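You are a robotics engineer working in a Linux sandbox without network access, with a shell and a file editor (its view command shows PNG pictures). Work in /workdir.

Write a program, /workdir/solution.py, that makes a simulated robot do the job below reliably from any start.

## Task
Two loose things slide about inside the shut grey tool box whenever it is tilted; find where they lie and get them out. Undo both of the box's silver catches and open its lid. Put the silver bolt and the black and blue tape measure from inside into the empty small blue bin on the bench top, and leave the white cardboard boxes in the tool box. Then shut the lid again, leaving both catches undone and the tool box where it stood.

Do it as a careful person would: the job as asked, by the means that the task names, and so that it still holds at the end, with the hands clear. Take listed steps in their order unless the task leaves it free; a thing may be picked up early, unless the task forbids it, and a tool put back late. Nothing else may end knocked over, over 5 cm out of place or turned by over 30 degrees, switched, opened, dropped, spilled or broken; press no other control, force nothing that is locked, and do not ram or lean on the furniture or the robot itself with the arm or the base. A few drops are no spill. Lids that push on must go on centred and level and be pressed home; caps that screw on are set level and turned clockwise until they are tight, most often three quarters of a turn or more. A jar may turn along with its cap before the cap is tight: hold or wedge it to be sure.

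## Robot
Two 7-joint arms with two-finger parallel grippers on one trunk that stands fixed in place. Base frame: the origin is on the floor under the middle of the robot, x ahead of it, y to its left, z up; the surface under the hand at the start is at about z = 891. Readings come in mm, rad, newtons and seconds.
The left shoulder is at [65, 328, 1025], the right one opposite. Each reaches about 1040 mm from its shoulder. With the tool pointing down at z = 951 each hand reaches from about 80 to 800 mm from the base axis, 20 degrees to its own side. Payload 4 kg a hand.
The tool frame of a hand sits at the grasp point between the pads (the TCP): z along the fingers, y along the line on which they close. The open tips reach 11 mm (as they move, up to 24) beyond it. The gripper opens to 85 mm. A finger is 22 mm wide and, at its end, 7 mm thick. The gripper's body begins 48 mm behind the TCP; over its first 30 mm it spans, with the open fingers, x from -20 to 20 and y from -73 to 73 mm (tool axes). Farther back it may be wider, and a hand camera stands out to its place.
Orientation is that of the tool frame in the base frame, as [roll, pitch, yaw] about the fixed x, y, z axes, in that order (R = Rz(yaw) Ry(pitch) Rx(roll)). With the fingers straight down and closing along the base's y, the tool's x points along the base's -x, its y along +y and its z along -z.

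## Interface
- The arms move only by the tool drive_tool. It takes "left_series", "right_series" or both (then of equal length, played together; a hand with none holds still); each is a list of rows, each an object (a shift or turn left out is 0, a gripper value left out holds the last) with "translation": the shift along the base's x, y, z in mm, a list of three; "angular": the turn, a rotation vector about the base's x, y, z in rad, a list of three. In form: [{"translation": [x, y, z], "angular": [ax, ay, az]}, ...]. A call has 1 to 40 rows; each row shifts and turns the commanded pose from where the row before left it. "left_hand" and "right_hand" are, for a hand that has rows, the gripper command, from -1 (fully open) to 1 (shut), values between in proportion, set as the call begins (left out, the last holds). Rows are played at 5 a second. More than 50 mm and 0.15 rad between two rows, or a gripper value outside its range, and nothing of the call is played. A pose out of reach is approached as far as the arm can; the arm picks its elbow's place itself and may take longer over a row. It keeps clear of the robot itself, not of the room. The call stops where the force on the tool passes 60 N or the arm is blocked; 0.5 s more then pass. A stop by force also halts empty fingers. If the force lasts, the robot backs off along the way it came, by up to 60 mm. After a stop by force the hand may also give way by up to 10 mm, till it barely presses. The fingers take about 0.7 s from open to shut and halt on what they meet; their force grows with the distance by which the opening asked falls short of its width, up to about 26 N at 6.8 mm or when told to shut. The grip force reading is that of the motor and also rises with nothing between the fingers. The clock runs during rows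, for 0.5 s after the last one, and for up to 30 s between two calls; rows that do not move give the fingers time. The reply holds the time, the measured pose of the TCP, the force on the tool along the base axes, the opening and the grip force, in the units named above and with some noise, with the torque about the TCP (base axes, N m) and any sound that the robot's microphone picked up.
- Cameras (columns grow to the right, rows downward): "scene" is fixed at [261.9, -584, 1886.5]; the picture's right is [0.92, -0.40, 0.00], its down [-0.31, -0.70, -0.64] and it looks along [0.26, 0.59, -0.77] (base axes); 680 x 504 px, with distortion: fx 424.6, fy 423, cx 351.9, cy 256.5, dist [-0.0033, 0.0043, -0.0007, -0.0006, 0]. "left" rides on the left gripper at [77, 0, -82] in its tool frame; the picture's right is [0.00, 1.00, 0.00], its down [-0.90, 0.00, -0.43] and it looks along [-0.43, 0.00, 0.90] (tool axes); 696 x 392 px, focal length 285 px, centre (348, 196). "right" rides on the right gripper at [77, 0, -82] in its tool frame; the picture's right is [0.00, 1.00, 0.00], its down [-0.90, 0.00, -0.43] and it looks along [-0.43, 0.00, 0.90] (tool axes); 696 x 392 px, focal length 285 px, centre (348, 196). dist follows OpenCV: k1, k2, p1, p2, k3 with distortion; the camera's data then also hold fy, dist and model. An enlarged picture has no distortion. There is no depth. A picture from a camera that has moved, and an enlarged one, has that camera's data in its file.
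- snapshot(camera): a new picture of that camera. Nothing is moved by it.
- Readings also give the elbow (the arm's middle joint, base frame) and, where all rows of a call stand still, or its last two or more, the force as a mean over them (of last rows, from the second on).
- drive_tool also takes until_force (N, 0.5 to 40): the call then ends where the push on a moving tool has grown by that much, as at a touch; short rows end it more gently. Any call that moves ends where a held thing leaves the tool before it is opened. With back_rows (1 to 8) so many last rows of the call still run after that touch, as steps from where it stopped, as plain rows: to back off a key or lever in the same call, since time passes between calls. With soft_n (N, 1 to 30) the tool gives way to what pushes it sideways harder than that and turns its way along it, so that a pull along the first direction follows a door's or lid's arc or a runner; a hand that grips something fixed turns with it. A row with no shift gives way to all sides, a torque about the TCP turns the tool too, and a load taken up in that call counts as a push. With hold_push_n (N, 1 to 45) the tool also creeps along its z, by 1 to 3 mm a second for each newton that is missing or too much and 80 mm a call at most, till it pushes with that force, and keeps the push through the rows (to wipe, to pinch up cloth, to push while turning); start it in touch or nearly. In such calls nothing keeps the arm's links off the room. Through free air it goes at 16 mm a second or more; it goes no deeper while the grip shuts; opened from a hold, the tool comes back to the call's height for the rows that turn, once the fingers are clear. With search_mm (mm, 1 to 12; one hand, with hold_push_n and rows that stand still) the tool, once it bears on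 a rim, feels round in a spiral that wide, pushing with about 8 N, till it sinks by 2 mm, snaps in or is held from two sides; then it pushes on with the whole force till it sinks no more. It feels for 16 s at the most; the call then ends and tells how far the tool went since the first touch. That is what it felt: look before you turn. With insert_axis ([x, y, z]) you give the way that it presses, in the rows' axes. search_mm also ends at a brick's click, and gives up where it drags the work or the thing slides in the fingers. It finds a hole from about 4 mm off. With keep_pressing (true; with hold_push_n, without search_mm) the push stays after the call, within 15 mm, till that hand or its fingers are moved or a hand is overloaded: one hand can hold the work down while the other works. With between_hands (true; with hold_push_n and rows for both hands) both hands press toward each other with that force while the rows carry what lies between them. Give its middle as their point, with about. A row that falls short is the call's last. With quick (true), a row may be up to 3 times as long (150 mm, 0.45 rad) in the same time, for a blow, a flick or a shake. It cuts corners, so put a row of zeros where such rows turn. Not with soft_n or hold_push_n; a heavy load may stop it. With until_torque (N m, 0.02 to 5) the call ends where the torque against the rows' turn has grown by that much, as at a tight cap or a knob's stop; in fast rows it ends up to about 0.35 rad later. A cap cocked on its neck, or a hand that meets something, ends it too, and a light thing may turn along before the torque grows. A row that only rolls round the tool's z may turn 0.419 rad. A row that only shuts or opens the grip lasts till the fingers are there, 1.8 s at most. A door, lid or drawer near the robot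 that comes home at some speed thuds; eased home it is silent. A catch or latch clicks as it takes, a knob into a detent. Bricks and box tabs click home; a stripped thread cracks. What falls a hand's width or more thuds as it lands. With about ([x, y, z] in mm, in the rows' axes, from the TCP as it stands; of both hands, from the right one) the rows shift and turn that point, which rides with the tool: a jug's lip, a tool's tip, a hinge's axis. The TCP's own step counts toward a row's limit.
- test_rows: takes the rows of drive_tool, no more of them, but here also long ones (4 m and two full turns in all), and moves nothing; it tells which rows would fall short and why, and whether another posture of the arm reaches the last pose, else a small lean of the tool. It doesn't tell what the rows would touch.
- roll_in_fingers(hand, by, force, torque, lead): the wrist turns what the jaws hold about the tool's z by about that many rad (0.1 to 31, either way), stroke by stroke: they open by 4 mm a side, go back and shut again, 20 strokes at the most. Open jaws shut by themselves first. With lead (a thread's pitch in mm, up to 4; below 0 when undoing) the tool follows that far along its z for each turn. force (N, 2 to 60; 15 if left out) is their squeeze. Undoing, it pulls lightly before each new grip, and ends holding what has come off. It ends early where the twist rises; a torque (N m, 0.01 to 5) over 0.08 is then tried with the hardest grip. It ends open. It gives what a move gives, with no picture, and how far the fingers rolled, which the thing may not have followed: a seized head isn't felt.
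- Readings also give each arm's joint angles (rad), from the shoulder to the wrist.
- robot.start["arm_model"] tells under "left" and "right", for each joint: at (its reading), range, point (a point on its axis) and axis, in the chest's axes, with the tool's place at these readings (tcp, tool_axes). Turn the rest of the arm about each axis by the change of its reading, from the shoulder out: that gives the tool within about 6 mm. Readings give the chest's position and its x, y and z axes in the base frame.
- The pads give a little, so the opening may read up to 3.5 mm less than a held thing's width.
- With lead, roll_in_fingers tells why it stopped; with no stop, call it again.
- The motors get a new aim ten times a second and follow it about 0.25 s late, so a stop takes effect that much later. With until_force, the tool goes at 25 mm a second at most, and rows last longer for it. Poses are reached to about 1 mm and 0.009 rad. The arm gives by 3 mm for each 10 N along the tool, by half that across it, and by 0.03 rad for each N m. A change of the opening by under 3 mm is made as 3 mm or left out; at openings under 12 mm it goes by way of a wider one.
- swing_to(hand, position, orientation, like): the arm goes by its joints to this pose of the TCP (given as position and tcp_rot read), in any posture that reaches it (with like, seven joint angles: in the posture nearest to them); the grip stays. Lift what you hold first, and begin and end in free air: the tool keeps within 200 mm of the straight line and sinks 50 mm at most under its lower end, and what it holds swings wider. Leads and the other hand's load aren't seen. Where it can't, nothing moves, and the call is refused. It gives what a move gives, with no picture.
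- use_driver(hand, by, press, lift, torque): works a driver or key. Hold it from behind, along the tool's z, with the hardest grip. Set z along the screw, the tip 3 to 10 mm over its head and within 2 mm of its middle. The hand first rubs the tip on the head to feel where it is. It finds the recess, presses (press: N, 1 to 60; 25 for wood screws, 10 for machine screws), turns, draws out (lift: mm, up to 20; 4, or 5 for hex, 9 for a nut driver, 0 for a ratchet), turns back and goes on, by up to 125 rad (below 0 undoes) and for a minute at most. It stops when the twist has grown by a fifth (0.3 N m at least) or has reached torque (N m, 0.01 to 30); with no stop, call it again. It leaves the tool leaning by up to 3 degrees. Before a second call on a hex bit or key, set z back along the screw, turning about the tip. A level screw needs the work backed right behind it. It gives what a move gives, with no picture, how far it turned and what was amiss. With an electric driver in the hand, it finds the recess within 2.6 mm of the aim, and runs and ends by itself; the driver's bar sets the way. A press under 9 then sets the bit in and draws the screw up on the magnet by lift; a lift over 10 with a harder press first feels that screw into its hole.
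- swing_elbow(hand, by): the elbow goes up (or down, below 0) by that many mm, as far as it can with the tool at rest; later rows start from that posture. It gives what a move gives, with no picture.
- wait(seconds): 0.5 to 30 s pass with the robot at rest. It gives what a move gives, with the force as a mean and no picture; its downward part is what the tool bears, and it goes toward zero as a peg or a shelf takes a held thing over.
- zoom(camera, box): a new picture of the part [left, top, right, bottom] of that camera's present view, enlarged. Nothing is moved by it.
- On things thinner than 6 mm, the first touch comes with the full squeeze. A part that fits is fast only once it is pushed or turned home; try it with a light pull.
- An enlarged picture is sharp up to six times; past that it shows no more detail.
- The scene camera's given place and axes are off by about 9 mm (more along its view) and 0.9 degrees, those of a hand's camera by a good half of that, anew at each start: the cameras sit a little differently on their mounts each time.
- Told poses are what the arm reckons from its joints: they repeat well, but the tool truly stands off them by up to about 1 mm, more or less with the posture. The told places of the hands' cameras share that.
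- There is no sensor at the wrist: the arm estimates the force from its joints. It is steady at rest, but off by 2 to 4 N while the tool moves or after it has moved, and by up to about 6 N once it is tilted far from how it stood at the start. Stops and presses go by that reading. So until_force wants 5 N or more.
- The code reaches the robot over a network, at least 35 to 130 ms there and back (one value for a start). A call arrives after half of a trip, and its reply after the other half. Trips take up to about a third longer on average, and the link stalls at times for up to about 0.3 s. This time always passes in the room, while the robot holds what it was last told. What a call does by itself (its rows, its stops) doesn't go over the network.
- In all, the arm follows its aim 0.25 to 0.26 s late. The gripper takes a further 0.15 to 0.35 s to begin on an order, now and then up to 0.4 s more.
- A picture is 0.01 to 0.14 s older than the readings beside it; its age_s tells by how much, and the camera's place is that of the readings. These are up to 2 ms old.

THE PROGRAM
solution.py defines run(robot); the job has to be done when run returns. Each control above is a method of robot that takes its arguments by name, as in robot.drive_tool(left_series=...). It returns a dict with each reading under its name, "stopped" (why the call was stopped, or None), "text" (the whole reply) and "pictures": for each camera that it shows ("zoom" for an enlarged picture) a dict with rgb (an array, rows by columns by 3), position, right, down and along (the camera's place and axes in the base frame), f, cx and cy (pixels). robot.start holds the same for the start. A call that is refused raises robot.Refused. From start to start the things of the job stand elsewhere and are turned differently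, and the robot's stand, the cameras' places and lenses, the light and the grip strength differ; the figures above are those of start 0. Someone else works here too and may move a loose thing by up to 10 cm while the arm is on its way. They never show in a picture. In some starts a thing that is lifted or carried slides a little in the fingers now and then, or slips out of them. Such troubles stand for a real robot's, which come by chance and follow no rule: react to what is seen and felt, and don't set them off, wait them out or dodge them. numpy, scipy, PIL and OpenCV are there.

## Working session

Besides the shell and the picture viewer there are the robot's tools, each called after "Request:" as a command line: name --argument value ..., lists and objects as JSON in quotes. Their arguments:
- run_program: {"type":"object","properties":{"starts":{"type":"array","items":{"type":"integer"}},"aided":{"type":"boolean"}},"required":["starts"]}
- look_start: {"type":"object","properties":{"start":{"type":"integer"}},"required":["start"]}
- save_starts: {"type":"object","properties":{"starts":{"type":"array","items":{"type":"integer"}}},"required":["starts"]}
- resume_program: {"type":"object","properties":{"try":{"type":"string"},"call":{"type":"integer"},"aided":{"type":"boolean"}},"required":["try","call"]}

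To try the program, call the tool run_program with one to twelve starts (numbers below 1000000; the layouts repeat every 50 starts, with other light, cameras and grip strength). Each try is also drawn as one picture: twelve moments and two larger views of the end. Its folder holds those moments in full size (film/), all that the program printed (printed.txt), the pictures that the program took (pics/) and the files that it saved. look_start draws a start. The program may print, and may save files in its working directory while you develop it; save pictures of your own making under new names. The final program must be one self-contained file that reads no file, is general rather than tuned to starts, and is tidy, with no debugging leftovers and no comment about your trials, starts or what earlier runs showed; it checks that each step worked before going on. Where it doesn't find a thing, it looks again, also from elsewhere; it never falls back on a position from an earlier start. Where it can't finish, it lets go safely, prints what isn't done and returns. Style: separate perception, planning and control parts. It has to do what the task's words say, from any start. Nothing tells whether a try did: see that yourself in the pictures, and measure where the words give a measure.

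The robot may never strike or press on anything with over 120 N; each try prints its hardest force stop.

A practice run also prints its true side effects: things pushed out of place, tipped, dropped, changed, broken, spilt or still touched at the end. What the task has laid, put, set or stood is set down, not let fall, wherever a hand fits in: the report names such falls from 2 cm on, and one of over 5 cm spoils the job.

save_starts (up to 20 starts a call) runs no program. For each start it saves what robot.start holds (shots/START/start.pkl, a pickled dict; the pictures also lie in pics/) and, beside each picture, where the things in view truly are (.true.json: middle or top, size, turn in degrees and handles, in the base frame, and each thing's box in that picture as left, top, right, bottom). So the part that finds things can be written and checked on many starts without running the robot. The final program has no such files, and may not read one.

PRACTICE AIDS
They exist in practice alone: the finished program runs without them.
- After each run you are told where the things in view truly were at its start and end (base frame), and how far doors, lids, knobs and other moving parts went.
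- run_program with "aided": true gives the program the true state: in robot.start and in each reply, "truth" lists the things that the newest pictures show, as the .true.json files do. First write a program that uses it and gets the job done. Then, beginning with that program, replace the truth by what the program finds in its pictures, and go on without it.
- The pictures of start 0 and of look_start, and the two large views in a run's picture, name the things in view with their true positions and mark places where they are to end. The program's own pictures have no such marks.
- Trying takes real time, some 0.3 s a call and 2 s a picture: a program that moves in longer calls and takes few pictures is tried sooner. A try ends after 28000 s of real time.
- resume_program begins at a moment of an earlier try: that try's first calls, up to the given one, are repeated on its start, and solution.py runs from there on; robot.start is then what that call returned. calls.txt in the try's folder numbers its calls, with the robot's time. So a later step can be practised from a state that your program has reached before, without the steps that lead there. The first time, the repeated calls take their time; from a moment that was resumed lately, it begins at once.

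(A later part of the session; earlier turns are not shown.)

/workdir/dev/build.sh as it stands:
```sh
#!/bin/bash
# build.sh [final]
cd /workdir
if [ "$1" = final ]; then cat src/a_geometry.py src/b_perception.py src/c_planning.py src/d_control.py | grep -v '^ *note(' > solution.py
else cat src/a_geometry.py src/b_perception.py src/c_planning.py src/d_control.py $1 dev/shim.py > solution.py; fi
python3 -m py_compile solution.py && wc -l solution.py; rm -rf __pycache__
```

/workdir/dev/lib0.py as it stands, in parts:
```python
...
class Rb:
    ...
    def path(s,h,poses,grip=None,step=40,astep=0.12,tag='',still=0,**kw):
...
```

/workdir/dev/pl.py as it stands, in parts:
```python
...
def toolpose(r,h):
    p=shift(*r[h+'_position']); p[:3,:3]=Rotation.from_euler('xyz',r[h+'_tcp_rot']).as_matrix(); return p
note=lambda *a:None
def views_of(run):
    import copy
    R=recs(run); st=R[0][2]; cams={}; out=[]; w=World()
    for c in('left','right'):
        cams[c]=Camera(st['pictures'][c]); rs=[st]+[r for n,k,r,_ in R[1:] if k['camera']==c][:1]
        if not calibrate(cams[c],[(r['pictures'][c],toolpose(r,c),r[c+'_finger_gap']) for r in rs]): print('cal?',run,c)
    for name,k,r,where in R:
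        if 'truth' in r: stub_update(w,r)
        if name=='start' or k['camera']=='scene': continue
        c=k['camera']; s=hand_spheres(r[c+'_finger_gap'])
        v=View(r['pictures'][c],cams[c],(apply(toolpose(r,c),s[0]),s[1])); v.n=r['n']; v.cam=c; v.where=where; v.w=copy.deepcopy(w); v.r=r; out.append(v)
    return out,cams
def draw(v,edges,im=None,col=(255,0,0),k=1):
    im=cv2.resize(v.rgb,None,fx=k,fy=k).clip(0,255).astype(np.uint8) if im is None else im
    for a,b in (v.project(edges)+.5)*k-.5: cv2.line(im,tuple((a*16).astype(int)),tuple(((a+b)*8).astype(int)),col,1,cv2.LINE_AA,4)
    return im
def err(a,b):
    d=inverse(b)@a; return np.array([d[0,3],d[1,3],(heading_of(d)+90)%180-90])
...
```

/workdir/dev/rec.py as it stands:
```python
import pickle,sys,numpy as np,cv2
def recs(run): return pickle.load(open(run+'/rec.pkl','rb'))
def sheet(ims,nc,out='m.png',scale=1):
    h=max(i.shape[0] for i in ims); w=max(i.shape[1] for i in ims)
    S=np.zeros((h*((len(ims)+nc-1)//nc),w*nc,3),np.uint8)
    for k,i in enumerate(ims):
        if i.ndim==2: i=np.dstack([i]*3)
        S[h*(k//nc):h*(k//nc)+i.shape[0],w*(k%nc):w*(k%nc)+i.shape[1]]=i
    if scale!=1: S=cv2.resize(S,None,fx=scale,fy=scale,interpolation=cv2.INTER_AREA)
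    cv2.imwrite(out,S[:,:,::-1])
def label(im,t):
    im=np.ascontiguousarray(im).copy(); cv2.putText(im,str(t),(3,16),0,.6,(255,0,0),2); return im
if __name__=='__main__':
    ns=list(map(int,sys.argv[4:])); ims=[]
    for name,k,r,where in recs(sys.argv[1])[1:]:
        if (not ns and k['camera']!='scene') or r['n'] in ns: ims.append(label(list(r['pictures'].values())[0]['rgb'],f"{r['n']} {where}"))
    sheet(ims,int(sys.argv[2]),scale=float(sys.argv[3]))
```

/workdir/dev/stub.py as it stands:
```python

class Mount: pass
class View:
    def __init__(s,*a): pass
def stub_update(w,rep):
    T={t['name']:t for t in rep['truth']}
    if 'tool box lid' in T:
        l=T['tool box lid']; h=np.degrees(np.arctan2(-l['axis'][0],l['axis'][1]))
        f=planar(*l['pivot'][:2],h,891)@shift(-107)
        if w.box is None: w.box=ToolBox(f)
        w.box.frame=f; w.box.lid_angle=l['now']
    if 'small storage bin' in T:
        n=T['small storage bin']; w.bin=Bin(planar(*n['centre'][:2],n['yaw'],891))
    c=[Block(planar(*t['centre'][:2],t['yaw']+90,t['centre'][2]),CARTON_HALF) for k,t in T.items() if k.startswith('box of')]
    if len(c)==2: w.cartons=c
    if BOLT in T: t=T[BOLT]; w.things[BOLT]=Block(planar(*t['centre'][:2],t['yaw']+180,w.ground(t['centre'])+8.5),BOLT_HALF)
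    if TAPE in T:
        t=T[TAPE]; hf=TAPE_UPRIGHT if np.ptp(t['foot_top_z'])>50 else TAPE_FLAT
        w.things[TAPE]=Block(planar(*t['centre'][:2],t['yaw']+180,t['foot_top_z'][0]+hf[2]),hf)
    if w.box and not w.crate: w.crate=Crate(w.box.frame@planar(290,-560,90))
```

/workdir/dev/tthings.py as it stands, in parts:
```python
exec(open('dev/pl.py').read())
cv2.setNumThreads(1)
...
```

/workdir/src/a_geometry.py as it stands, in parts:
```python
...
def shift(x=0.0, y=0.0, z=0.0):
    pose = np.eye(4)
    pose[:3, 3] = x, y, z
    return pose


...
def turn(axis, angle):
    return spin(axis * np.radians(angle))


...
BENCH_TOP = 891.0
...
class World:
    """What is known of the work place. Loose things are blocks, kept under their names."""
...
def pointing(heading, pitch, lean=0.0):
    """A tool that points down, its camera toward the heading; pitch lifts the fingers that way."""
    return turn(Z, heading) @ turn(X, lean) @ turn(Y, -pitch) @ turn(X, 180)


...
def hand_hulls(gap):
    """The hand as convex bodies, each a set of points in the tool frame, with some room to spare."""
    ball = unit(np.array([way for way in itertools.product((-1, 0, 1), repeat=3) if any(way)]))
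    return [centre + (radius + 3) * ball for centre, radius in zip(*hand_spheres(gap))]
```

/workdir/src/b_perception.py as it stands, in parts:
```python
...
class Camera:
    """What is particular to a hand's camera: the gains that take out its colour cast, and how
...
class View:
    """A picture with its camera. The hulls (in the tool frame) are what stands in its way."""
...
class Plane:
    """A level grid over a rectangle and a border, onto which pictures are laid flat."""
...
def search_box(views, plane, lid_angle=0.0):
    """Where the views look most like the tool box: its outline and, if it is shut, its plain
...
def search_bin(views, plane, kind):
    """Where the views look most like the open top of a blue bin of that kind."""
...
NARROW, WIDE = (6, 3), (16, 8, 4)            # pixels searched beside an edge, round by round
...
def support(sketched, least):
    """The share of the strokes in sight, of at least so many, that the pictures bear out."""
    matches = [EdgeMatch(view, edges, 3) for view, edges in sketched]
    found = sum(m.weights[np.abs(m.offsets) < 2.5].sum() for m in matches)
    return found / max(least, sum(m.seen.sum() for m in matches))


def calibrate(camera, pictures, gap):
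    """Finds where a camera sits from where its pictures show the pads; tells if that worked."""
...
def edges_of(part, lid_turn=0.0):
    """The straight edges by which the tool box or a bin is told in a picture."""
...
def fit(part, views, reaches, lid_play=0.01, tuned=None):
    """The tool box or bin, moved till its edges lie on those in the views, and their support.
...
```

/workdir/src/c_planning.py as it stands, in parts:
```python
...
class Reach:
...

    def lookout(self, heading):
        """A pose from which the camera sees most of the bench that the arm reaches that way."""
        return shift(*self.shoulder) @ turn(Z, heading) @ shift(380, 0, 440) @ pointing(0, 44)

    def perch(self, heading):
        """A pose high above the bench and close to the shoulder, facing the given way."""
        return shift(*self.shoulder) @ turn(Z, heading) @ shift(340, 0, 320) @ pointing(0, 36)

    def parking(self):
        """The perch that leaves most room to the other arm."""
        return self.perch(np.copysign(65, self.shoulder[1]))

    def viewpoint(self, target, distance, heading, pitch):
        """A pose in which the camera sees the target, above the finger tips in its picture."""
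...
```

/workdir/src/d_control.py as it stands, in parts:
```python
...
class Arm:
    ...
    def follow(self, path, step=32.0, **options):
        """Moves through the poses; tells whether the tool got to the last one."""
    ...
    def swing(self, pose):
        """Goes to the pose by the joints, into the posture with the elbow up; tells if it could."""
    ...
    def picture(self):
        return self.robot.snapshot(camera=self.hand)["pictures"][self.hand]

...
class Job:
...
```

```bash
cd /workdir && grep -n "^survey\|^track Bin\|^bolt\|^tape" runs/012_start3/log.txt | head -30; grep -n "set_down" runs/012_start3/log.txt | head -14 | cut -c1-200; grep -A1 "^catch" runs/012_start3/log.txt runs/012_start27/log.txt | cut -d: -f2- | cut -c1-120 | head -50
```

```text
9:survey ToolBox 0.79 [549. 197. 891.] -1
10:survey Bin 0.55 [ 706. -573.  891.] -84
11:survey Crate 0.55 [ 719. -267.  891.] 2
76:tape 1.64 [551. 240. 895.]
77:tape 1.27 [553. 240. 895.]
78:bolt 0.88 [552. 151. 895.]
81:bolt 1.21 [551. 152. 895.]
85:bolt 0.88 [549. 170. 895.]
93:bolt 1.01 [336.  26. 891.]
96:bolt 1.02 [336.  26. 891.]
100:bolt 1.11 [336.  25. 891.]
108:bolt 0.98 [336.  26. 891.]
111:bolt 1.01 [336.  26. 891.]
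115:bolt 1.12 [336.  26. 891.]
123:bolt 1.04 [336.  27. 891.]
126:bolt 1.03 [336.  28. 891.]
130:bolt 1.14 [336.  27. 891.]
138:bolt 1.04 [335.  26. 891.]
141:bolt 1.07 [335.  26. 891.]
145:bolt 1.11 [335.  26. 891.]
153:bolt 1.01 [336.  27. 891.]
156:bolt 1.0 [336.  27. 891.]
160:bolt 1.08 [336.  27. 891.]
168:bolt 1.0 [335.  27. 891.]
171:bolt 1.03 [335.  28. 891.]
175:bolt 1.13 [335.  27. 891.]
183:bolt 0.97 [336.  26. 891.]
186:bolt 1.04 [336.  26. 891.]
190:bolt 1.05 [336.  26. 891.]
198:bolt 0.99 [335.  27. 891.]
88:67 carry_out/move/set_down/travel/follow l t 124.0 [335.1, 28.6, 1082.1] F [0.7, -0.3, 0.6] gap 9.7 29.0 q [0.4, 0.3, -0.6, 1.5, 0.2, 1.4, 0.6] 
89:68 carry_out/move/set_down/follow l t 131.8 [335.5, 28.9, 917.7] F [0.4, 0.1, 2.2] gap 9.7 29.4 q [0.4, 0.5, -0.6, 1.8, 0.3, 1.0, 0.4] ["stopped in row 9 (left hand): the force on the tool changed 
90:69 carry_out/move/set_down/release/set_gap l t 133.0 [335.5, 28.9, 917.7] F [0.4, -0.1, 1.4] gap 26.4 0.0 q [0.4, 0.5, -0.6, 1.8, 0.3, 1.0, 0.4] 
103:83 carry_out/move/set_down/travel/follow l t 152.6 [335.7, 27.5, 1082.2] F [1.4, -0.6, 1.5] gap 9.7 28.6 q [0.4, 0.3, -0.6, 1.5, 0.2, 1.4, 0.6] 
104:84 carry_out/move/set_down/follow l t 160.1 [335.9, 27.3, 916.6] F [1.2, -1.4, 5.3] gap 9.7 29.1 q [0.4, 0.5, -0.6, 1.8, 0.3, 1.0, 0.4] 
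105:85 carry_out/move/set_down/release/set_gap l t 161.9 [335.8, 27.5, 916.7] F [1.3, -1.6, 0.7] gap 26.4 0.0 q [0.4, 0.5, -0.6, 1.8, 0.3, 1.0, 0.4] 
118:99 carry_out/move/set_down/travel/follow l t 181.4 [335.6, 27.1, 1082.2] F [1.3, -2.0, 1.5] gap 9.7 29.2 q [0.4, 0.3, -0.6, 1.5, 0.2, 1.4, 0.6] 
119:100 carry_out/move/set_down/follow l t 189.1 [335.5, 26.7, 916.8] F [1.0, -2.0, 1.0] gap 9.7 28.5 q [0.4, 0.5, -0.6, 1.8, 0.3, 1.0, 0.4] ["stopped in row 9 (left hand): the force on the tool chang
120:101 carry_out/move/set_down/release/set_gap l t 190.3 [335.5, 26.7, 916.8] F [1.1, -2.3, 0.2] gap 26.4 0.0 q [0.4, 0.5, -0.6, 1.8, 0.3, 1.0, 0.4] 
133:115 carry_out/move/set_down/travel/follow l t 209.4 [335.5, 27.4, 1082.2] F [1.8, -1.3, 1.2] gap 9.7 28.9 q [0.4, 0.3, -0.6, 1.5, 0.2, 1.5, 0.6] 
134:116 carry_out/move/set_down/follow l t 217.0 [335.0, 27.2, 917.5] F [0.2, -2.0, 3.5] gap 9.7 28.5 q [0.4, 0.5, -0.6, 1.8, 0.3, 1.0, 0.4] ["stopped in row 9 (left hand): the force on the tool chang
135:117 carry_out/move/set_down/release/set_gap l t 218.2 [335.0, 27.2, 917.4] F [0.4, -2.1, 2.8] gap 26.4 0.1 q [0.4, 0.5, -0.6, 1.8, 0.3, 1.0, 0.4] 
148:131 carry_out/move/set_down/travel/follow l t 237.8 [335.7, 27.5, 1082.2] F [0.9, -0.7, 0.6] gap 9.7 29.0 q [0.4, 0.3, -0.6, 1.5, 0.2, 1.5, 0.6] 
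149:132 carry_out/move/set_down/follow l t 245.4 [336.1, 27.0, 917.2] F [1.3, -0.8, 3.7] gap 9.7 29.4 q [0.4, 0.5, -0.6, 1.8, 0.3, 1.0, 0.4] ["stopped in row 9 (left hand): the force on the tool chang
catch [0.5 0.5 0.5 0.2 0.4 0.4 0.4 0.1 0.2 0.1 0.1 0.1 0.1 0.3 0.3 0.3 0.3 0.4
runs/012_start3/log.txt- 0.3 0.1 0.1 0.1 0.1 0.1 0.1 0.2 0.1 0.1 0.1]
--
catch [0.6 0.5 0.5 0.3 0.4 0.3 0.5 0.5 0.5 0.6 0.5 0.6 0.2 0.5 0.5 0.3 0.3 0.3
runs/012_start3/log.txt- 0.7 0.8 0.8 0.9 1.  1.  1.  1.  1.  1.  1. ]
--
catch [0.6 0.5 0.5 0.2 0.5 0.5 0.5 0.1 0.3 0.2 0.2 0.2 0.1 0.2 0.3 0.3 0.3 0.3
runs/012_start3/log.txt- 0.2 0.  0.1 0.1 0.1 0.1 0.1 0.1 0.1 0.1 0.1]
--
catch [0.7 0.5 0.5 0.4 0.4 0.2 0.6 0.4 0.5 0.6 0.6 0.6 0.5 0.5 0.1 0.3 0.3 0.3
runs/012_start3/log.txt- 0.3 0.2 0.6 0.9 0.8 0.8 0.9 0.9 0.9 0.9 0.9]
--
catch [0.5 0.4 0.5 0.4 0.5 0.5 0.4 0.5 0.4 0.4 0.4 0.4 0.4 0.4 0.4 0.3 0.2 0.3
runs/012_start27/log.txt- 0.3 0.3 0.3 0.3 0.3 0.3 0.3 0.3 0.3 0.2 0.2]
--
catch [0.3 0.5 0.6 0.6 0.7 0.7 0.6 0.6 0.6 0.5 0.3 0.4 0.3 0.1 0.3 0.5 0.7 0.7
runs/012_start27/log.txt- 0.7 0.8 0.9 0.9 1.  1.  1.  1.  1.  1.  1. ]
--
catch [0.2 0.2 0.2 0.2 0.1 0.1 0.1 0.1 0.1 0.1 0.1 0.1 0.1 0.1 0.1 0.1 0.1 0.1
runs/012_start27/log.txt- 0.1 0.1 0.1 0.1 0.1 0.1 0.1 0.1 0.1 0.1 0.1]
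--
catch [0.2 0.3 0.4 0.3 0.4 0.5 0.5 0.5 0.4 0.5 0.1 0.1 0.2 0.2 0.2 0.2 0.6 0.7
runs/012_start27/log.txt- 0.8 0.8 0.8 0.8 0.8 0.9 1.  0.9 0.9 0.9 0.9]
--
catch [0.3 0.4 0.5 0.6 0.6 0.6 0.5 0.4 0.5 0.3 0.3 0.5 0.3 0.2 0.4 0.6 0.7 0.7
runs/012_start27/log.txt- 0.7 0.8 0.9 0.9 1.  1.  1.  0.9 0.9 0.9 0.9]
--
catch [0.1 0.3 0.4 0.5 0.4 0.5 0.5 0.5 0.4 0.5 0.1 0.1 0.1 0.1 0.1 0.6 0.6 0.7
runs/012_start27/log.txt- 0.7 0.8 0.8 0.8 0.8 1.  1.  1.  0.9 0.9 0.9]
```

```bash
cd /workdir && python3 dev/rec.py runs/012_start20 2 1 22 45 && echo ok
```

```text
ok
```

View /workdir/m.png

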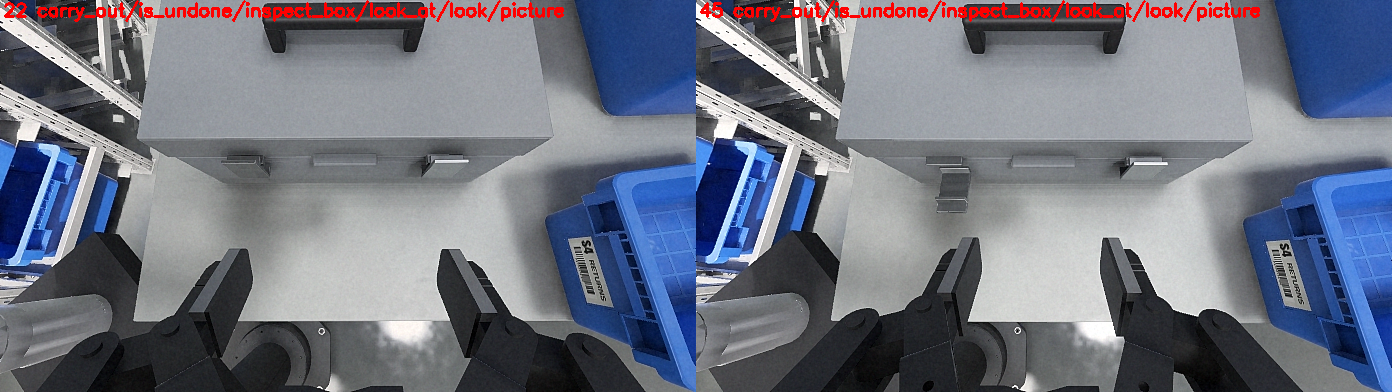

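```bash
cd /workdir && python3 - <<'E'
import sys; sys.path.insert(0,'dev')
from rec import *
ims=[]
for run,ns in (('runs/012_start3',(1,2,6,8)),('runs/012_start20',(6,8,10,12,14,16))):
    for name,k,r,where in recs(run)[1:]:
        if r['n'] in ns: ims.append(label(list(r['pictures'].values())[0]['rgb'],f"{run[-7:]} {r['n']} {k['camera']}"))
sheet(ims,2,scale=0.8)
E
```

```text
(no output)
```

View /workdir/m.png

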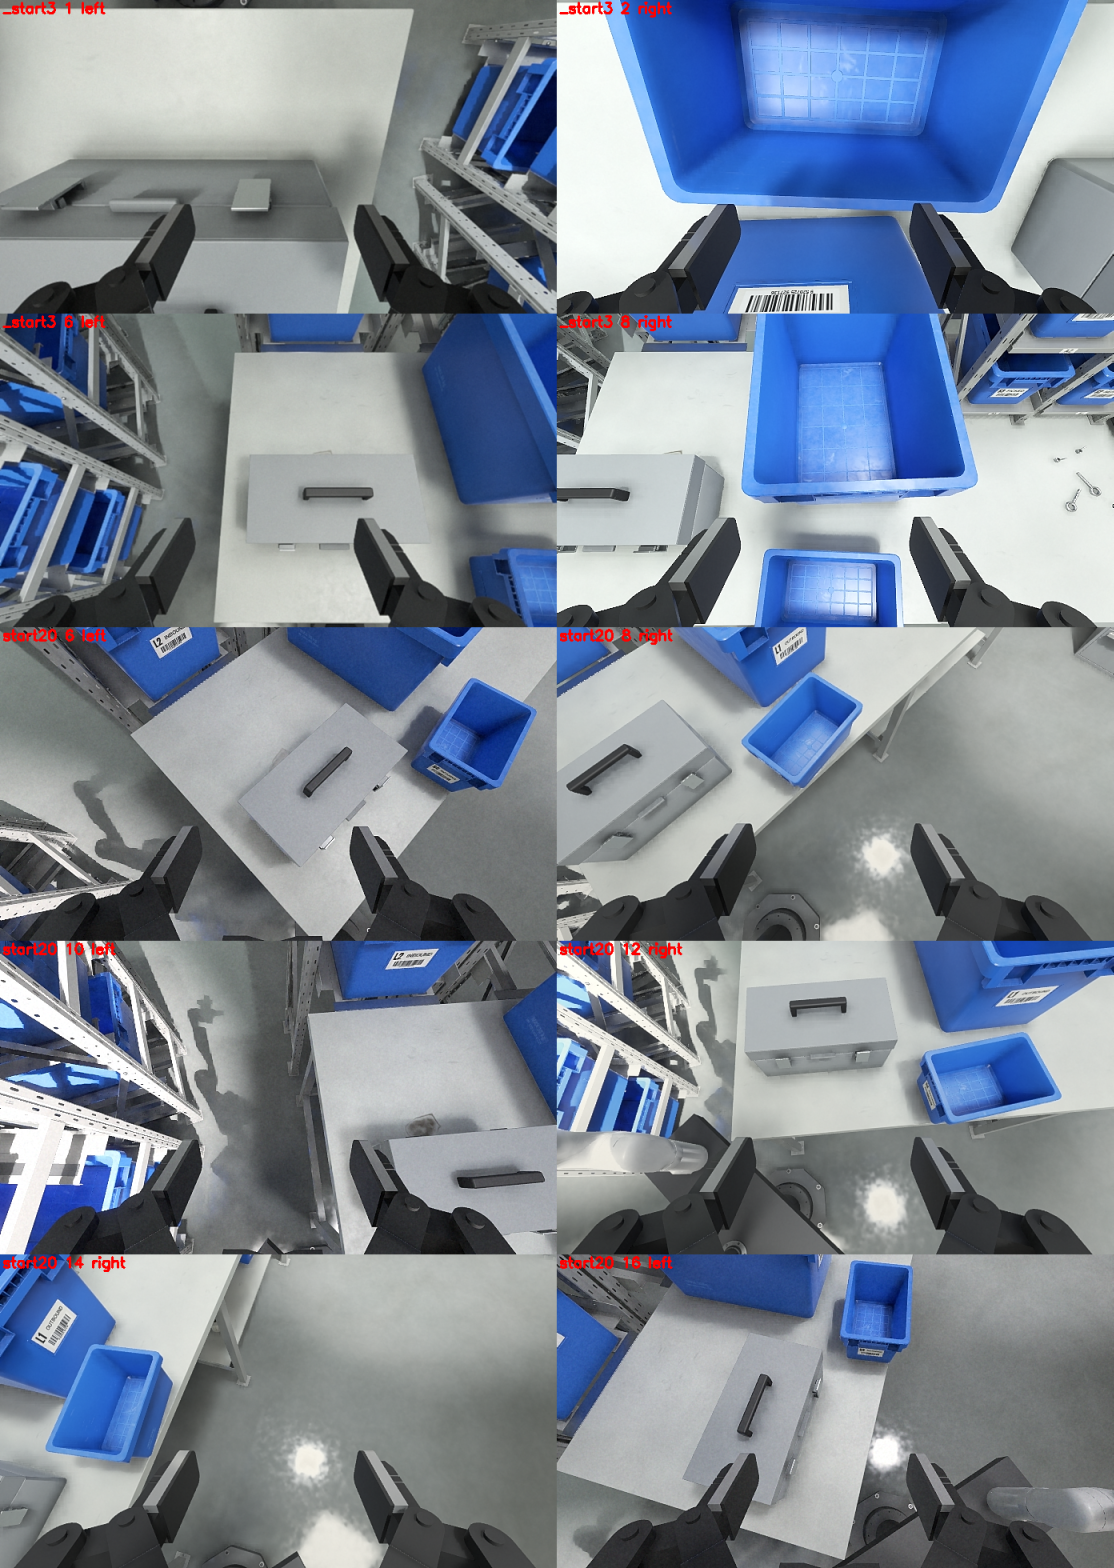

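```bash
cd /workdir && python3 - <<'E'
import re
p='src/c_planning.py'; s=open(p).read()
old=s[s.index("    def lookout(self, heading):"):s.index("    def parking(self):")]
new='''    def perch(self, heading):
        """A pose high above the bench and close to the shoulder, from which the camera looks down."""
        return shift(*self.shoulder) @ turn(Z, heading) @ shift(320, 0, 330) @ pointing(0, 31)

    def lookout(self, heading):
        """A pose above the perch, from which the camera sees the far part of the bench."""
        return shift(*self.shoulder) @ turn(Z, heading) @ shift(400, 0, 500) @ pointing(0, 58)

'''
s=s.replace(old,new); open(p,'w').write(s)
E
cat > dev/x_survey.py <<'E'


def run(robot):
    job = Job(robot)
    for arm in job.arms: arm.picture()
    for arm in job.arms:
        arm.follow([shift(z=max(0.0, BENCH_TOP + 380 - arm.aim[2, 3])) @ arm.aim])
    for heading in (0, 40, -30):
        for arm in job.arms[::1 if heading >= 0 else -1]:
            for pose in (arm.reach.lookout(heading), arm.reach.perch(heading)):
                if not arm.swing(pose): print('swing failed', heading, arm.hand)
                arm.picture()
E
dev/build.sh dev/x_survey.py
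```

```text
1552 solution.py
```

Request:
run_program --starts '[3,20,27,70,77,1,6,9,13,22,43,48]' --aided true

```text
start 3: the program ran to its end; ended at 47 s after 28 calls; force stops 0; side effects: none; picture: runs/013_start3/film.png
truly, at the start (base frame, mm): left tool box catch middle [434.0, 310.0, 1009.0], turned to 0.0 degrees (shut 0.0, open 80.0); right tool box catch middle [434.0, 90.0, 1009.0], turned to 0.0 degrees (shut 0.0, open 80.0); tool box lid middle [548.0, 200.0, 1057.0], turned to -0.0 degrees (shut 0.0, open 105.0); small storage bin middle [331.0, -326.0, 966.0], turned -3.0 degrees; tool box middle [553.0, 200.0, 954.0], turned -90.0 degrees
truly, at the end (base frame, mm): left tool box catch middle [434.0, 310.0, 1009.0], turned to 0.0 degrees (shut 0.0, open 80.0); right tool box catch middle [434.0, 90.0, 1009.0], turned to 0.0 degrees (shut 0.0, open 80.0); tool box lid middle [548.0, 200.0, 1057.0], turned to -0.0 degrees (shut 0.0, open 105.0); small storage bin middle [331.0, -326.0, 966.0], turned -3.0 degrees
truly, parts that move: left tool box catch turns from 0 (shut) to 80 (open) degrees: 0 at the start, 0 to 0 on the way, 0 at the end; right tool box catch turns from 0 (shut) to 80 (open) degrees: 0 at the start, 0 to 0 on the way, 0 at the end; tool box lid turns from 0 (shut) to 105 (open) degrees: -0 at the start, -0 to -0 on the way, -0 at the end

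start 20: the program ran to its end; ended at 47 s after 28 calls; force stops 0; side effects: none; picture: runs/013_start20/film.png
truly, at the start (base frame, mm): left tool box catch middle [477.0, 208.0, 1009.0], turned to 0.0 degrees (shut 0.0, open 80.0); right tool box catch middle [632.0, 52.0, 1009.0], turned to 0.0 degrees (shut 0.0, open 80.0); tool box lid middle [635.0, 210.0, 1057.0], turned to -0.0 degrees (shut 0.0, open 105.0); small storage bin middle [789.0, -242.0, 966.0], turned -128.0 degrees; tool box middle [639.0, 215.0, 954.0], turned -45.0 degrees
truly, at the end (base frame, mm): left tool box catch middle [477.0, 208.0, 1009.0], turned to 0.0 degrees (shut 0.0, open 80.0); right tool box catch middle [632.0, 52.0, 1009.0], turned to 0.0 degrees (shut 0.0, open 80.0); tool box lid middle [635.0, 210.0, 1057.0], turned to -0.0 degrees (shut 0.0, open 105.0); small storage bin middle [789.0, -242.0, 966.0], turned -128.0 degrees
truly, parts that move: left tool box catch turns from 0 (shut) to 80 (open) degrees: 0 at the start, 0 to 0 on the way, 0 at the end; right tool box catch turns from 0 (shut) to 80 (open) degrees: 0 at the start, 0 to 0 on the way, 0 at the end; tool box lid turns from 0 (shut) to 105 (open) degrees: -0 at the start, -0 to -0 on the way, -0 at the end

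start 27: the program ran to its end; ended at 42 s after 28 calls; force stops 0; side effects: none; picture: runs/013_start27/film.png
truly, at the start (base frame, mm): left tool box catch middle [123.0, 632.0, 1009.0], turned to 0.0 degrees (shut 0.0, open 80.0); right tool box catch middle [279.0, 477.0, 1009.0], turned to 0.0 degrees (shut 0.0, open 80.0); tool box lid middle [281.0, 635.0, 1057.0], turned to -0.0 degrees (shut 0.0, open 105.0); small storage bin middle [530.0, 126.0, 966.0], turned 37.0 degrees; tool box middle [285.0, 639.0, 954.0], turned -45.0 degrees
truly, at the end (base frame, mm): left tool box catch middle [123.0, 632.0, 1009.0], turned to 0.0 degrees (shut 0.0, open 80.0); right tool box catch middle [279.0, 477.0, 1009.0], turned to 0.0 degrees (shut 0.0, open 80.0); tool box lid middle [281.0, 635.0, 1057.0], turned to -0.0 degrees (shut 0.0, open 105.0); small storage bin middle [530.0, 126.0, 966.0], turned 37.0 degrees
truly, parts that move: left tool box catch turns from 0 (shut) to 80 (open) degrees: 0 at the start, 0 to 0 on the way, 0 at the end; right tool box catch turns from 0 (shut) to 80 (open) degrees: 0 at the start, 0 to 0 on the way, 0 at the end; tool box lid turns from 0 (shut) to 105 (open) degrees: -0 at the start, -0 to -0 on the way, -0 at the end

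start 70: the program ran to its end; ended at 47 s after 28 calls; force stops 0; side effects: none; picture: runs/013_start70/film.png
truly, at the start (base frame, mm): left tool box catch middle [477.0, 208.0, 1009.0], turned to 0.0 degrees (shut 0.0, open 80.0); right tool box catch middle [632.0, 52.0, 1009.0], turned to 0.0 degrees (shut 0.0, open 80.0); tool box lid middle [635.0, 210.0, 1057.0], turned to -0.0 degrees (shut 0.0, open 105.0); small storage bin middle [789.0, -242.0, 966.0], turned -128.0 degrees; tool box middle [639.0, 215.0, 954.0], turned -45.0 degrees
truly, at the end (base frame, mm): left tool box catch middle [477.0, 208.0, 1009.0], turned to 0.0 degrees (shut 0.0, open 80.0); right tool box catch middle [632.0, 52.0, 1009.0], turned to 0.0 degrees (shut 0.0, open 80.0); tool box lid middle [635.0, 210.0, 1057.0], turned to -0.0 degrees (shut 0.0, open 105.0); small storage bin middle [789.0, -242.0, 966.0], turned -128.0 degrees
truly, parts that move: left tool box catch turns from 0 (shut) to 80 (open) degrees: 0 at the start, 0 to 0 on the way, 0 at the end; right tool box catch turns from 0 (shut) to 80 (open) degrees: 0 at the start, 0 to 0 on the way, 0 at the end; tool box lid turns from 0 (shut) to 105 (open) degrees: -0 at the start, -0 to -0 on the way, -0 at the end

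start 77: the program ran to its end; ended at 42 s after 28 calls; force stops 0; side effects: none; picture: runs/013_start77/film.png
truly, at the start (base frame, mm): left tool box catch middle [123.0, 632.0, 1009.0], turned to 0.0 degrees (shut 0.0, open 80.0); right tool box catch middle [279.0, 477.0, 1009.0], turned to 0.0 degrees (shut 0.0, open 80.0); tool box lid middle [281.0, 635.0, 1057.0], turned to -0.0 degrees (shut 0.0, open 105.0); small storage bin middle [530.0, 126.0, 966.0], turned 37.0 degrees; tool box middle [285.0, 639.0, 954.0], turned -45.0 degrees
truly, at the end (base frame, mm): left tool box catch middle [123.0, 632.0, 1009.0], turned to 0.0 degrees (shut 0.0, open 80.0); right tool box catch middle [279.0, 477.0, 1009.0], turned to 0.0 degrees (shut 0.0, open 80.0); tool box lid middle [281.0, 635.0, 1057.0], turned to -0.0 degrees (shut 0.0, open 105.0); small storage bin middle [530.0, 126.0, 966.0], turned 37.0 degrees
truly, parts that move: left tool box catch turns from 0 (shut) to 80 (open) degrees: 0 at the start, 0 to 0 on the way, 0 at the end; right tool box catch turns from 0 (shut) to 80 (open) degrees: 0 at the start, 0 to 0 on the way, 0 at the end; tool box lid turns from 0 (shut) to 105 (open) degrees: -0 at the start, -0 to -0 on the way, -0 at the end

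start 1: the program ran to its end; ended at 48 s after 28 calls; force stops 0; side effects: none; picture: runs/013_start1/film.png
truly, at the start (base frame, mm): left tool box catch middle [534.0, 310.0, 1009.0], turned to 0.0 degrees (shut 0.0, open 80.0); right tool box catch middle [534.0, 90.0, 1009.0], turned to 0.0 degrees (shut 0.0, open 80.0); tool box lid middle [648.0, 200.0, 1057.0], turned to -0.0 degrees (shut 0.0, open 105.0); small storage bin middle [470.0, -388.0, 966.0], turned 10.0 degrees; tool box middle [653.0, 200.0, 954.0], turned -90.0 degrees
truly, at the end (base frame, mm): left tool box catch middle [534.0, 310.0, 1009.0], turned to 0.0 degrees (shut 0.0, open 80.0); right tool box catch middle [534.0, 90.0, 1009.0], turned to 0.0 degrees (shut 0.0, open 80.0); tool box lid middle [648.0, 200.0, 1057.0], turned to -0.0 degrees (shut 0.0, open 105.0); small storage bin middle [470.0, -388.0, 966.0], turned 10.0 degrees
truly, parts that move: left tool box catch turns from 0 (shut) to 80 (open) degrees: 0 at the start, 0 to 0 on the way, 0 at the end; right tool box catch turns from 0 (shut) to 80 (open) degrees: 0 at the start, 0 to 0 on the way, 0 at the end; tool box lid turns from 0 (shut) to 105 (open) degrees: -0 at the start, -0 to -0 on the way, -0 at the end

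start 6: the program ran to its end; ended at 46 s after 28 calls; force stops 0; side effects: none; picture: runs/013_start6/film.png
truly, at the start (base frame, mm): left tool box catch middle [534.0, 260.0, 1009.0], turned to 0.0 degrees (shut 0.0, open 80.0); right tool box catch middle [534.0, 40.0, 1009.0], turned to 0.0 degrees (shut 0.0, open 80.0); tool box lid middle [648.0, 150.0, 1057.0], turned to -0.0 degrees (shut 0.0, open 105.0); small storage bin middle [478.0, -420.0, 966.0], turned 6.0 degrees; tool box middle [653.0, 150.0, 954.0], turned -90.0 degrees
truly, at the end (base frame, mm): left tool box catch middle [534.0, 260.0, 1009.0], turned to 0.0 degrees (shut 0.0, open 80.0); right tool box catch middle [534.0, 40.0, 1009.0], turned to 0.0 degrees (shut 0.0, open 80.0); tool box lid middle [648.0, 150.0, 1057.0], turned to -0.0 degrees (shut 0.0, open 105.0); small storage bin middle [478.0, -420.0, 966.0], turned 6.0 degrees
truly, parts that move: left tool box catch turns from 0 (shut) to 80 (open) degrees: 0 at the start, 0 to 0 on the way, 0 at the end; right tool box catch turns from 0 (shut) to 80 (open) degrees: 0 at the start, 0 to 0 on the way, 0 at the end; tool box lid turns from 0 (shut) to 105 (open) degrees: -0 at the start, -0 to -0 on the way, -0 at the end

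start 9: the program ran to its end; ended at 45 s after 28 calls; force stops 0; side effects: none; picture: runs/013_start9/film.png
truly, at the start (base frame, mm): left tool box catch middle [484.0, 360.0, 1009.0], turned to 0.0 degrees (shut 0.0, open 80.0); right tool box catch middle [484.0, 140.0, 1009.0], turned to 0.0 degrees (shut 0.0, open 80.0); tool box lid middle [598.0, 250.0, 1057.0], turned to -0.0 degrees (shut 0.0, open 105.0); small storage bin middle [419.0, -169.0, 966.0], turned -5.0 degrees
truly, at the end (base frame, mm): left tool box catch middle [484.0, 360.0, 1009.0], turned to 0.0 degrees (shut 0.0, open 80.0); right tool box catch middle [484.0, 140.0, 1009.0], turned to 0.0 degrees (shut 0.0, open 80.0); tool box lid middle [598.0, 250.0, 1057.0], turned to -0.0 degrees (shut 0.0, open 105.0); small storage bin middle [419.0, -169.0, 966.0], turned -5.0 degrees
truly, parts that move: left tool box catch turns from 0 (shut) to 80 (open) degrees: 0 at the start, 0 to 0 on the way, 0 at the end; right tool box catch turns from 0 (shut) to 80 (open) degrees: 0 at the start, 0 to 0 on the way, 0 at the end; tool box lid turns from 0 (shut) to 105 (open) degrees: -0 at the start, -0 to -0 on the way, -0 at the end

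start 13: the program ran to its end; ended at 46 s after 28 calls; force stops 0; side effects: none; picture: runs/013_start13/film.png
truly, at the start (base frame, mm): left tool box catch middle [434.0, 360.0, 1009.0], turned to 0.0 degrees (shut 0.0, open 80.0); right tool box catch middle [434.0, 140.0, 1009.0], turned to 0.0 degrees (shut 0.0, open 80.0); tool box lid middle [548.0, 250.0, 1057.0], turned to -0.0 degrees (shut 0.0, open 105.0); small storage bin middle [352.0, -282.0, 966.0], turned -160.0 degrees; tool box middle [553.0, 250.0, 954.0], turned -90.0 degrees
truly, at the end (base frame, mm): left tool box catch middle [434.0, 360.0, 1009.0], turned to 0.0 degrees (shut 0.0, open 80.0); right tool box catch middle [434.0, 140.0, 1009.0], turned to 0.0 degrees (shut 0.0, open 80.0); tool box lid middle [548.0, 250.0, 1057.0], turned to -0.0 degrees (shut 0.0, open 105.0); small storage bin middle [352.0, -282.0, 966.0], turned -160.0 degrees
truly, parts that move: left tool box catch turns from 0 (shut) to 80 (open) degrees: 0 at the start, 0 to 0 on the way, 0 at the end; right tool box catch turns from 0 (shut) to 80 (open) degrees: 0 at the start, 0 to 0 on the way, 0 at the end; tool box lid turns from 0 (shut) to 105 (open) degrees: -0 at the start, -0 to -0 on the way, -0 at the end

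start 22: the program ran to its end; ended at 46 s after 28 calls; force stops 0; side effects: none; picture: runs/013_start22/film.png
truly, at the start (base frame, mm): left tool box catch middle [534.0, 310.0, 1009.0], turned to 0.0 degrees (shut 0.0, open 80.0); right tool box catch middle [534.0, 90.0, 1009.0], turned to 0.0 degrees (shut 0.0, open 80.0); tool box lid middle [648.0, 200.0, 1057.0], turned to -0.0 degrees (shut 0.0, open 105.0); small storage bin middle [461.0, -380.0, 966.0], turned 180.0 degrees; tool box middle [653.0, 200.0, 954.0], turned -90.0 degrees
truly, at the end (base frame, mm): left tool box catch middle [534.0, 310.0, 1009.0], turned to 0.0 degrees (shut 0.0, open 80.0); right tool box catch middle [534.0, 90.0, 1009.0], turned to 0.0 degrees (shut 0.0, open 80.0); tool box lid middle [648.0, 200.0, 1057.0], turned to -0.0 degrees (shut 0.0, open 105.0); small storage bin middle [461.0, -380.0, 966.0], turned 180.0 degrees
truly, parts that move: left tool box catch turns from 0 (shut) to 80 (open) degrees: 0 at the start, 0 to 0 on the way, 0 at the end; right tool box catch turns from 0 (shut) to 80 (open) degrees: 0 at the start, 0 to 0 on the way, 0 at the end; tool box lid turns from 0 (shut) to 105 (open) degrees: -0 at the start, -0 to -0 on the way, -0 at the end

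start 43: the program ran to its end; ended at 47 s after 28 calls; force stops 0; side effects: none; picture: runs/013_start43/film.png
truly, at the start (base frame, mm): left tool box catch middle [434.0, 260.0, 1009.0], turned to 0.0 degrees (shut 0.0, open 80.0); right tool box catch middle [434.0, 40.0, 1009.0], turned to 0.0 degrees (shut 0.0, open 80.0); tool box lid middle [548.0, 150.0, 1057.0], turned to -0.0 degrees (shut 0.0, open 105.0); small storage bin middle [345.0, -378.0, 966.0], turned 175.0 degrees; tool box middle [553.0, 150.0, 954.0], turned -90.0 degrees
truly, at the end (base frame, mm): left tool box catch middle [434.0, 260.0, 1009.0], turned to 0.0 degrees (shut 0.0, open 80.0); right tool box catch middle [434.0, 40.0, 1009.0], turned to 0.0 degrees (shut 0.0, open 80.0); tool box lid middle [548.0, 150.0, 1057.0], turned to -0.0 degrees (shut 0.0, open 105.0); small storage bin middle [345.0, -378.0, 966.0], turned 175.0 degrees
truly, parts that move: left tool box catch turns from 0 (shut) to 80 (open) degrees: 0 at the start, 0 to 0 on the way, 0 at the end; right tool box catch turns from 0 (shut) to 80 (open) degrees: 0 at the start, 0 to 0 on the way, 0 at the end; tool box lid turns from 0 (shut) to 105 (open) degrees: -0 at the start, -0 to -0 on the way, -0 at the end

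start 48: the program ran to its end; ended at 46 s after 28 calls; force stops 0; side effects: none; picture: runs/013_start48/film.png
truly, at the start (base frame, mm): left tool box catch middle [534.0, 310.0, 1009.0], turned to 0.0 degrees (shut 0.0, open 80.0); right tool box catch middle [534.0, 90.0, 1009.0], turned to 0.0 degrees (shut 0.0, open 80.0); tool box lid middle [648.0, 200.0, 1057.0], turned to -0.0 degrees (shut 0.0, open 105.0); small storage bin middle [452.0, -358.0, 966.0], turned 10.0 degrees; tool box middle [653.0, 200.0, 954.0], turned -90.0 degrees
truly, at the end (base frame, mm): left tool box catch middle [534.0, 310.0, 1009.0], turned to 0.0 degrees (shut 0.0, open 80.0); right tool box catch middle [534.0, 90.0, 1009.0], turned to 0.0 degrees (shut 0.0, open 80.0); tool box lid middle [648.0, 200.0, 1057.0], turned to -0.0 degrees (shut 0.0, open 105.0); small storage bin middle [452.0, -358.0, 966.0], turned 10.0 degrees
truly, parts that move: left tool box catch turns from 0 (shut) to 80 (open) degrees: 0 at the start, 0 to 0 on the way, 0 at the end; right tool box catch turns from 0 (shut) to 80 (open) degrees: 0 at the start, 0 to 0 on the way, 0 at the end; tool box lid turns from 0 (shut) to 105 (open) degrees: -0 at the start, -0 to -0 on the way, -0 at the end
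```

```bash
cd /workdir && python3 - <<'E'
p='dev/pl.py'; s=open(p).read()
old=s[s.index("def views_of(run):"):s.index("def draw(")]
new='''def views_of(run,ncal=3):
    import copy
    R=recs(run); st=R[0][2]; cams={}; out=[]; w=World()
    for c in('left','right'):
        cams[c]=Camera(st['pictures'][c],toolpose(st,c)); rs=[r for n,k,r,_ in R[1:] if k['camera']==c and r[c+'_finger_gap']>84][:ncal] or [st]
        if not calibrate(cams[c],[r['pictures'][c] for r in rs],rs[-1][c+'_finger_gap']): print('cal?',run,c)
    for name,k,r,where in R:
        if 'truth' in r: stub_update(w,r)
        if name=='start' or k['camera']=='scene': continue
        c=k['camera']
        v=View(r['pictures'][c],cams[c],hand_hulls(r[c+'_finger_gap'])); v.n=r['n']; v.cam=c; v.where=where; v.w=copy.deepcopy(w); v.r=r; out.append(v)
    return out,cams
'''
s=s.replace(old,new); open(p,'w').write(s)
E
cat > dev/t_survey.py <<'E'
exec(open('dev/pl.py').read())
runs=sorted(glob.glob('runs/013*'))
def one(run):
    V,cams=views_of(run); w=V[-1].w; out=run[9:]
    for n in (4,8,12):
        views=V[2:2+n]; out+=f'\n   {n}:'
        for kind in (ToolBox,Bin,Crate):
            t=time.time()
            plane = Plane(shift(650, 0, BENCH_TOP), 650, 850, 150, 5.0)
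            part = search_box(views, plane) if kind is ToolBox else search_bin(views, plane, kind)
            part,tot = fit(part, views, WIDE); e=edges_of(part)
            sh=sorted([support([(v,e)],len(e)*0.8) for v in views])[::-1][:2]
            ref={ToolBox:w.box.frame,Bin:w.bin.frame,Crate:w.box.frame}[kind]
            out+=f' | {err(part.frame,ref).round(0)} {tot:.2f} {np.round(sh,2)} {time.time()-t:.1f}s'
    return out
from multiprocessing import Pool
cv2.setNumThreads(1)
with Pool(2) as p:
    for o in p.imap(one,runs): print(o)
E
OMP_NUM_THREADS=1 OPENBLAS_NUM_THREADS=1 python3 dev/t_survey.py; cat runs/013*/printed.txt
```

```text
start1
   4: | [ 1. -2. -0.] 0.87 [0.88 0.79] 1.0s | [-1.  2. -0.] 0.98 [0.99 0.52] 1.0s | [ 272. -570.  -88.] 0.98 [0.97 0.67] 1.4s
   8: | [ 0. -1. -0.] 0.92 [0.93 0.88] 1.3s | [-1.  2. -0.] 0.98 [0.99 0.73] 1.2s | [ 271. -569.  -88.] 0.95 [0.98 0.63] 1.5s
   12: | [ 1. -3. -0.] 0.89 [0.94 0.92] 1.3s | [-1.  1. -0.] 0.97 [0.99 0.99] 1.4s | [ 271. -569.  -88.] 0.97 [0.98 0.97] 1.8s
start13
   4: | [-1. -4. -1.] 0.88 [0.9  0.78] 1.1s | [ 2. -1.  0.] 0.91 [0.99 0.36] 1.1s | [ 271. -571.  -88.] 0.95 [0.95 0.64] 1.4s
   8: | [-2. -5. -1.] 0.84 [0.95 0.89] 1.3s | [ 2. -0.  0.] 0.94 [0.99 0.92] 1.2s | [ 271. -569.  -87.] 0.93 [0.98 0.58] 1.5s
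   12: | [-1. -4. -0.] 0.87 [0.95 0.9 ] 1.3s | [2. 1. 0.] 0.76 [0.98 0.91] 1.5s | [ 270. -570.  -88.] 0.96 [0.98 0.98] 1.9s
start20
   4: | [-0. -3.  0.] 0.92 [0.89 0.84] 1.0s | [4. 4. 0.] 0.88 [0.99 0.85] 1.1s | [ 271. -574.  -88.] 0.99 [0.92 0.86] 1.5s
   8: | [-0. -3.  0.] 0.93 [0.93 0.89] 1.3s | [-4.  5.  0.] 0.90 [0.98 0.88] 1.6s | [ 272. -575.  -88.] 0.98 [0.93 0.92] 2.2s
   12: | [-1. -3. -0.] 0.89 [0.89 0.84] 2.1s | [1. 4. 1.] 0.88 [0.97 0.94] 2.1s | [ 271. -575.  -88.] 0.92 [0.92 0.88] 2.6s
start22
   4: | [-3. -2. -1.] 0.92 [0.91 0.81] 1.0s | [ 4. -0. -0.] 0.93 [0.99 0.69] 1.0s | [ 249. -566.  -88.] 0.79 [0.7  0.62] 1.4s
   8: | [-4. -3. -1.] 0.91 [0.97 0.91] 1.3s | [ 3.  0. -0.] 0.90 [0.99 0.7 ] 1.7s | [ 250. -570.  -88.] 0.85 [0.85 0.51] 2.1s
   12: | [-3. -5. -1.] 0.93 [0.96 0.84] 1.9s | [ 4. -0. -0.] 0.91 [0.99 0.99] 1.9s | [ 249. -570.  -87.] 0.83 [0.85 0.83] 2.4s
start27
   4: | [-6.  1. -0.] 0.94 [0.54 0.06] 1.2s | [-5.  0. -0.] 0.79 [0.99 0.49] 1.5s | [ 249. -571.  -88.] 0.75 [0.67 0.55] 1.8s
   8: | [-5.  1. -0.] 0.76 [0.74 0.63] 1.6s | [ 3.  0. -0.] 0.80 [0.97 0.84] 1.6s | [ 269. -570.  -88.] 0.78 [0.97 0.68] 2.2s
   12: | [-5.  1. -0.] 0.77 [0.73 0.62] 1.9s | [-6.  1. -1.] 0.83 [0.99 0.98] 1.9s | [ 269. -569.  -88.] 0.75 [0.97 0.66] 2.6s
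start3
   4: | [ 1. -4. -0.] 0.83 [0.93 0.72] 1.3s | [-1.  0.  1.] 0.99 [0.99 0.17] 1.5s | [ 272. -569.  -88.] 0.90 [0.87 0.6 ] 1.9s
   8: | [-0. -3. -1.] 0.86 [0.89 0.86] 1.5s | [-0.  0.  1.] 0.99 [0.99 0.72] 1.6s | [ 272. -568.  -88.] 0.95 [0.98 0.61] 2.2s
   12: | [ 1. -4. -0.] 0.87 [0.93 0.93] 1.9s | [-1. -0.  0.] 0.95 [0.99 0.82] 2.0s | [ 271. -569.  -88.] 0.95 [0.98 0.98] 2.5s
start43
   4: | [-6. -2.  0.] 0.81 [0.96 0.75] 1.3s | [-1.  1.  0.] 0.99 [0.99 0.38] 1.2s | [ 274. -569.  -88.] 0.75 [0.95 0.24] 1.8s
   8: | [-2.  1.  1.] 0.77 [0.89 0.61] 1.6s | [-1.  0.  0.] 0.98 [0.99 0.59] 1.6s | [ 274. -568.  -88.] 0.80 [0.98 0.4 ] 2.0s
   12: | [-4.  0. -0.] 0.79 [0.9  0.89] 2.1s | [-1.  1.  0.] 0.81 [0.99 0.98] 2.0s | [ 273. -568.  -88.] 0.74 [0.97 0.76] 2.6s
start48
   4: | [0. 3. 0.] 0.91 [0.88 0.75] 1.3s | [ 1.  1. -0.] 0.97 [0.99 0.71] 1.3s | [ 273. -568.  -88.] 0.81 [0.97 0.32] 1.8s
   8: | [-0.  3.  0.] 0.91 [0.94 0.88] 1.6s | [ 1.  1. -0.] 0.97 [0.98 0.76] 1.6s | [ 273. -567.  -88.] 0.82 [0.98 0.48] 2.2s
   12: | [0. 3. 0.] 0.92 [0.94 0.92] 2.0s | [ 2.  1. -0.] 0.97 [0.99 0.98] 2.0s | [ 274. -568.  -88.] 0.83 [0.98 0.98] 2.7s
start6
   4: | [-2.  0. -0.] 0.66 [0.72 0.71] 1.3s | [ 4. -2.  0.] 0.92 [0.98 0.59] 1.3s | [ 256. -574.  -88.] 0.85 [0.88 0.48] 1.6s
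   8: | [1. 2. 1.] 0.73 [0.78 0.71] 1.4s | [ 4. -1.  0.] 0.92 [0.98 0.59] 1.5s | [ 277. -572.  -88.] 0.86 [0.97 0.4 ] 2.1s
   12: | [1. 2. 0.] 0.80 [0.9  0.83] 2.0s | [ 3. -2.  0.] 0.88 [0.99 0.98] 1.7s | [ 275. -574.  -88.] 0.77 [0.97 0.87] 2.1s
start70
   4: | [ 2. -3.  1.] 0.62 [0.88 0.81] 1.4s | [-0. -7.  3.] 0.76 [0.84 0.71] 1.3s | [ 282. -566.  -88.] 0.89 [0.89 0.72] 1.6s
   8: | [ 3. -2.  0.] 0.60 [0.88 0.8 ] 1.5s | [ 8. -2. -0.] 0.81 [0.95 0.79] 1.7s | [ 261. -565.  -88.] 0.88 [0.92 0.87] 2.1s
   12: | [ 2. -2.  0.] 0.67 [0.88 0.82] 1.9s | [ 7. -2. -1.] 0.81 [0.96 0.82] 1.7s | [ 281. -565.  -88.] 0.85 [0.89 0.84] 2.3s
start77
   4: | [ 3.  0. -0.] 0.95 [0.54 0.05] 1.2s | [ 1.  0. -1.] 0.82 [0.99 0.47] 1.3s | [ 275. -568.  -88.] 0.97 [0.98 0.53] 1.8s
   8: | [ 1.  0. -0.] 0.86 [0.84 0.81] 1.4s | [ 1.  0. -1.] 0.87 [0.99 0.96] 1.4s | [ 271. -567.  -88.] 0.94 [0.97 0.94] 1.9s
   12: | [ 1.  0. -0.] 0.87 [0.84 0.82] 1.9s | [ 1. -0. -1.] 0.89 [0.99 0.99] 1.8s | [ 272. -568.  -88.] 0.92 [0.98 0.95] 2.3s
start9
   4: | [ 3. -3. -0.] 0.89 [0.88 0.84] 1.3s | [ 1. -1.  0.] 0.99 [0.98 0.62] 1.3s | [ 273. -571.  -88.] 0.91 [0.93 0.67] 1.8s
   8: | [ 2. -2. -0.] 0.92 [0.94 0.88] 1.4s | [ 1. -2.  0.] 0.97 [0.98 0.98] 1.4s | [ 272. -571.  -88.] 0.92 [0.96 0.67] 2.0s
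   12: | [ 2. -3. -0.] 0.91 [0.94 0.89] 1.8s | [ 1. -2.  0.] 0.98 [0.98 0.98] 1.8s | [ 272. -573.  -88.] 0.94 [0.98 0.97] 2.0s
```

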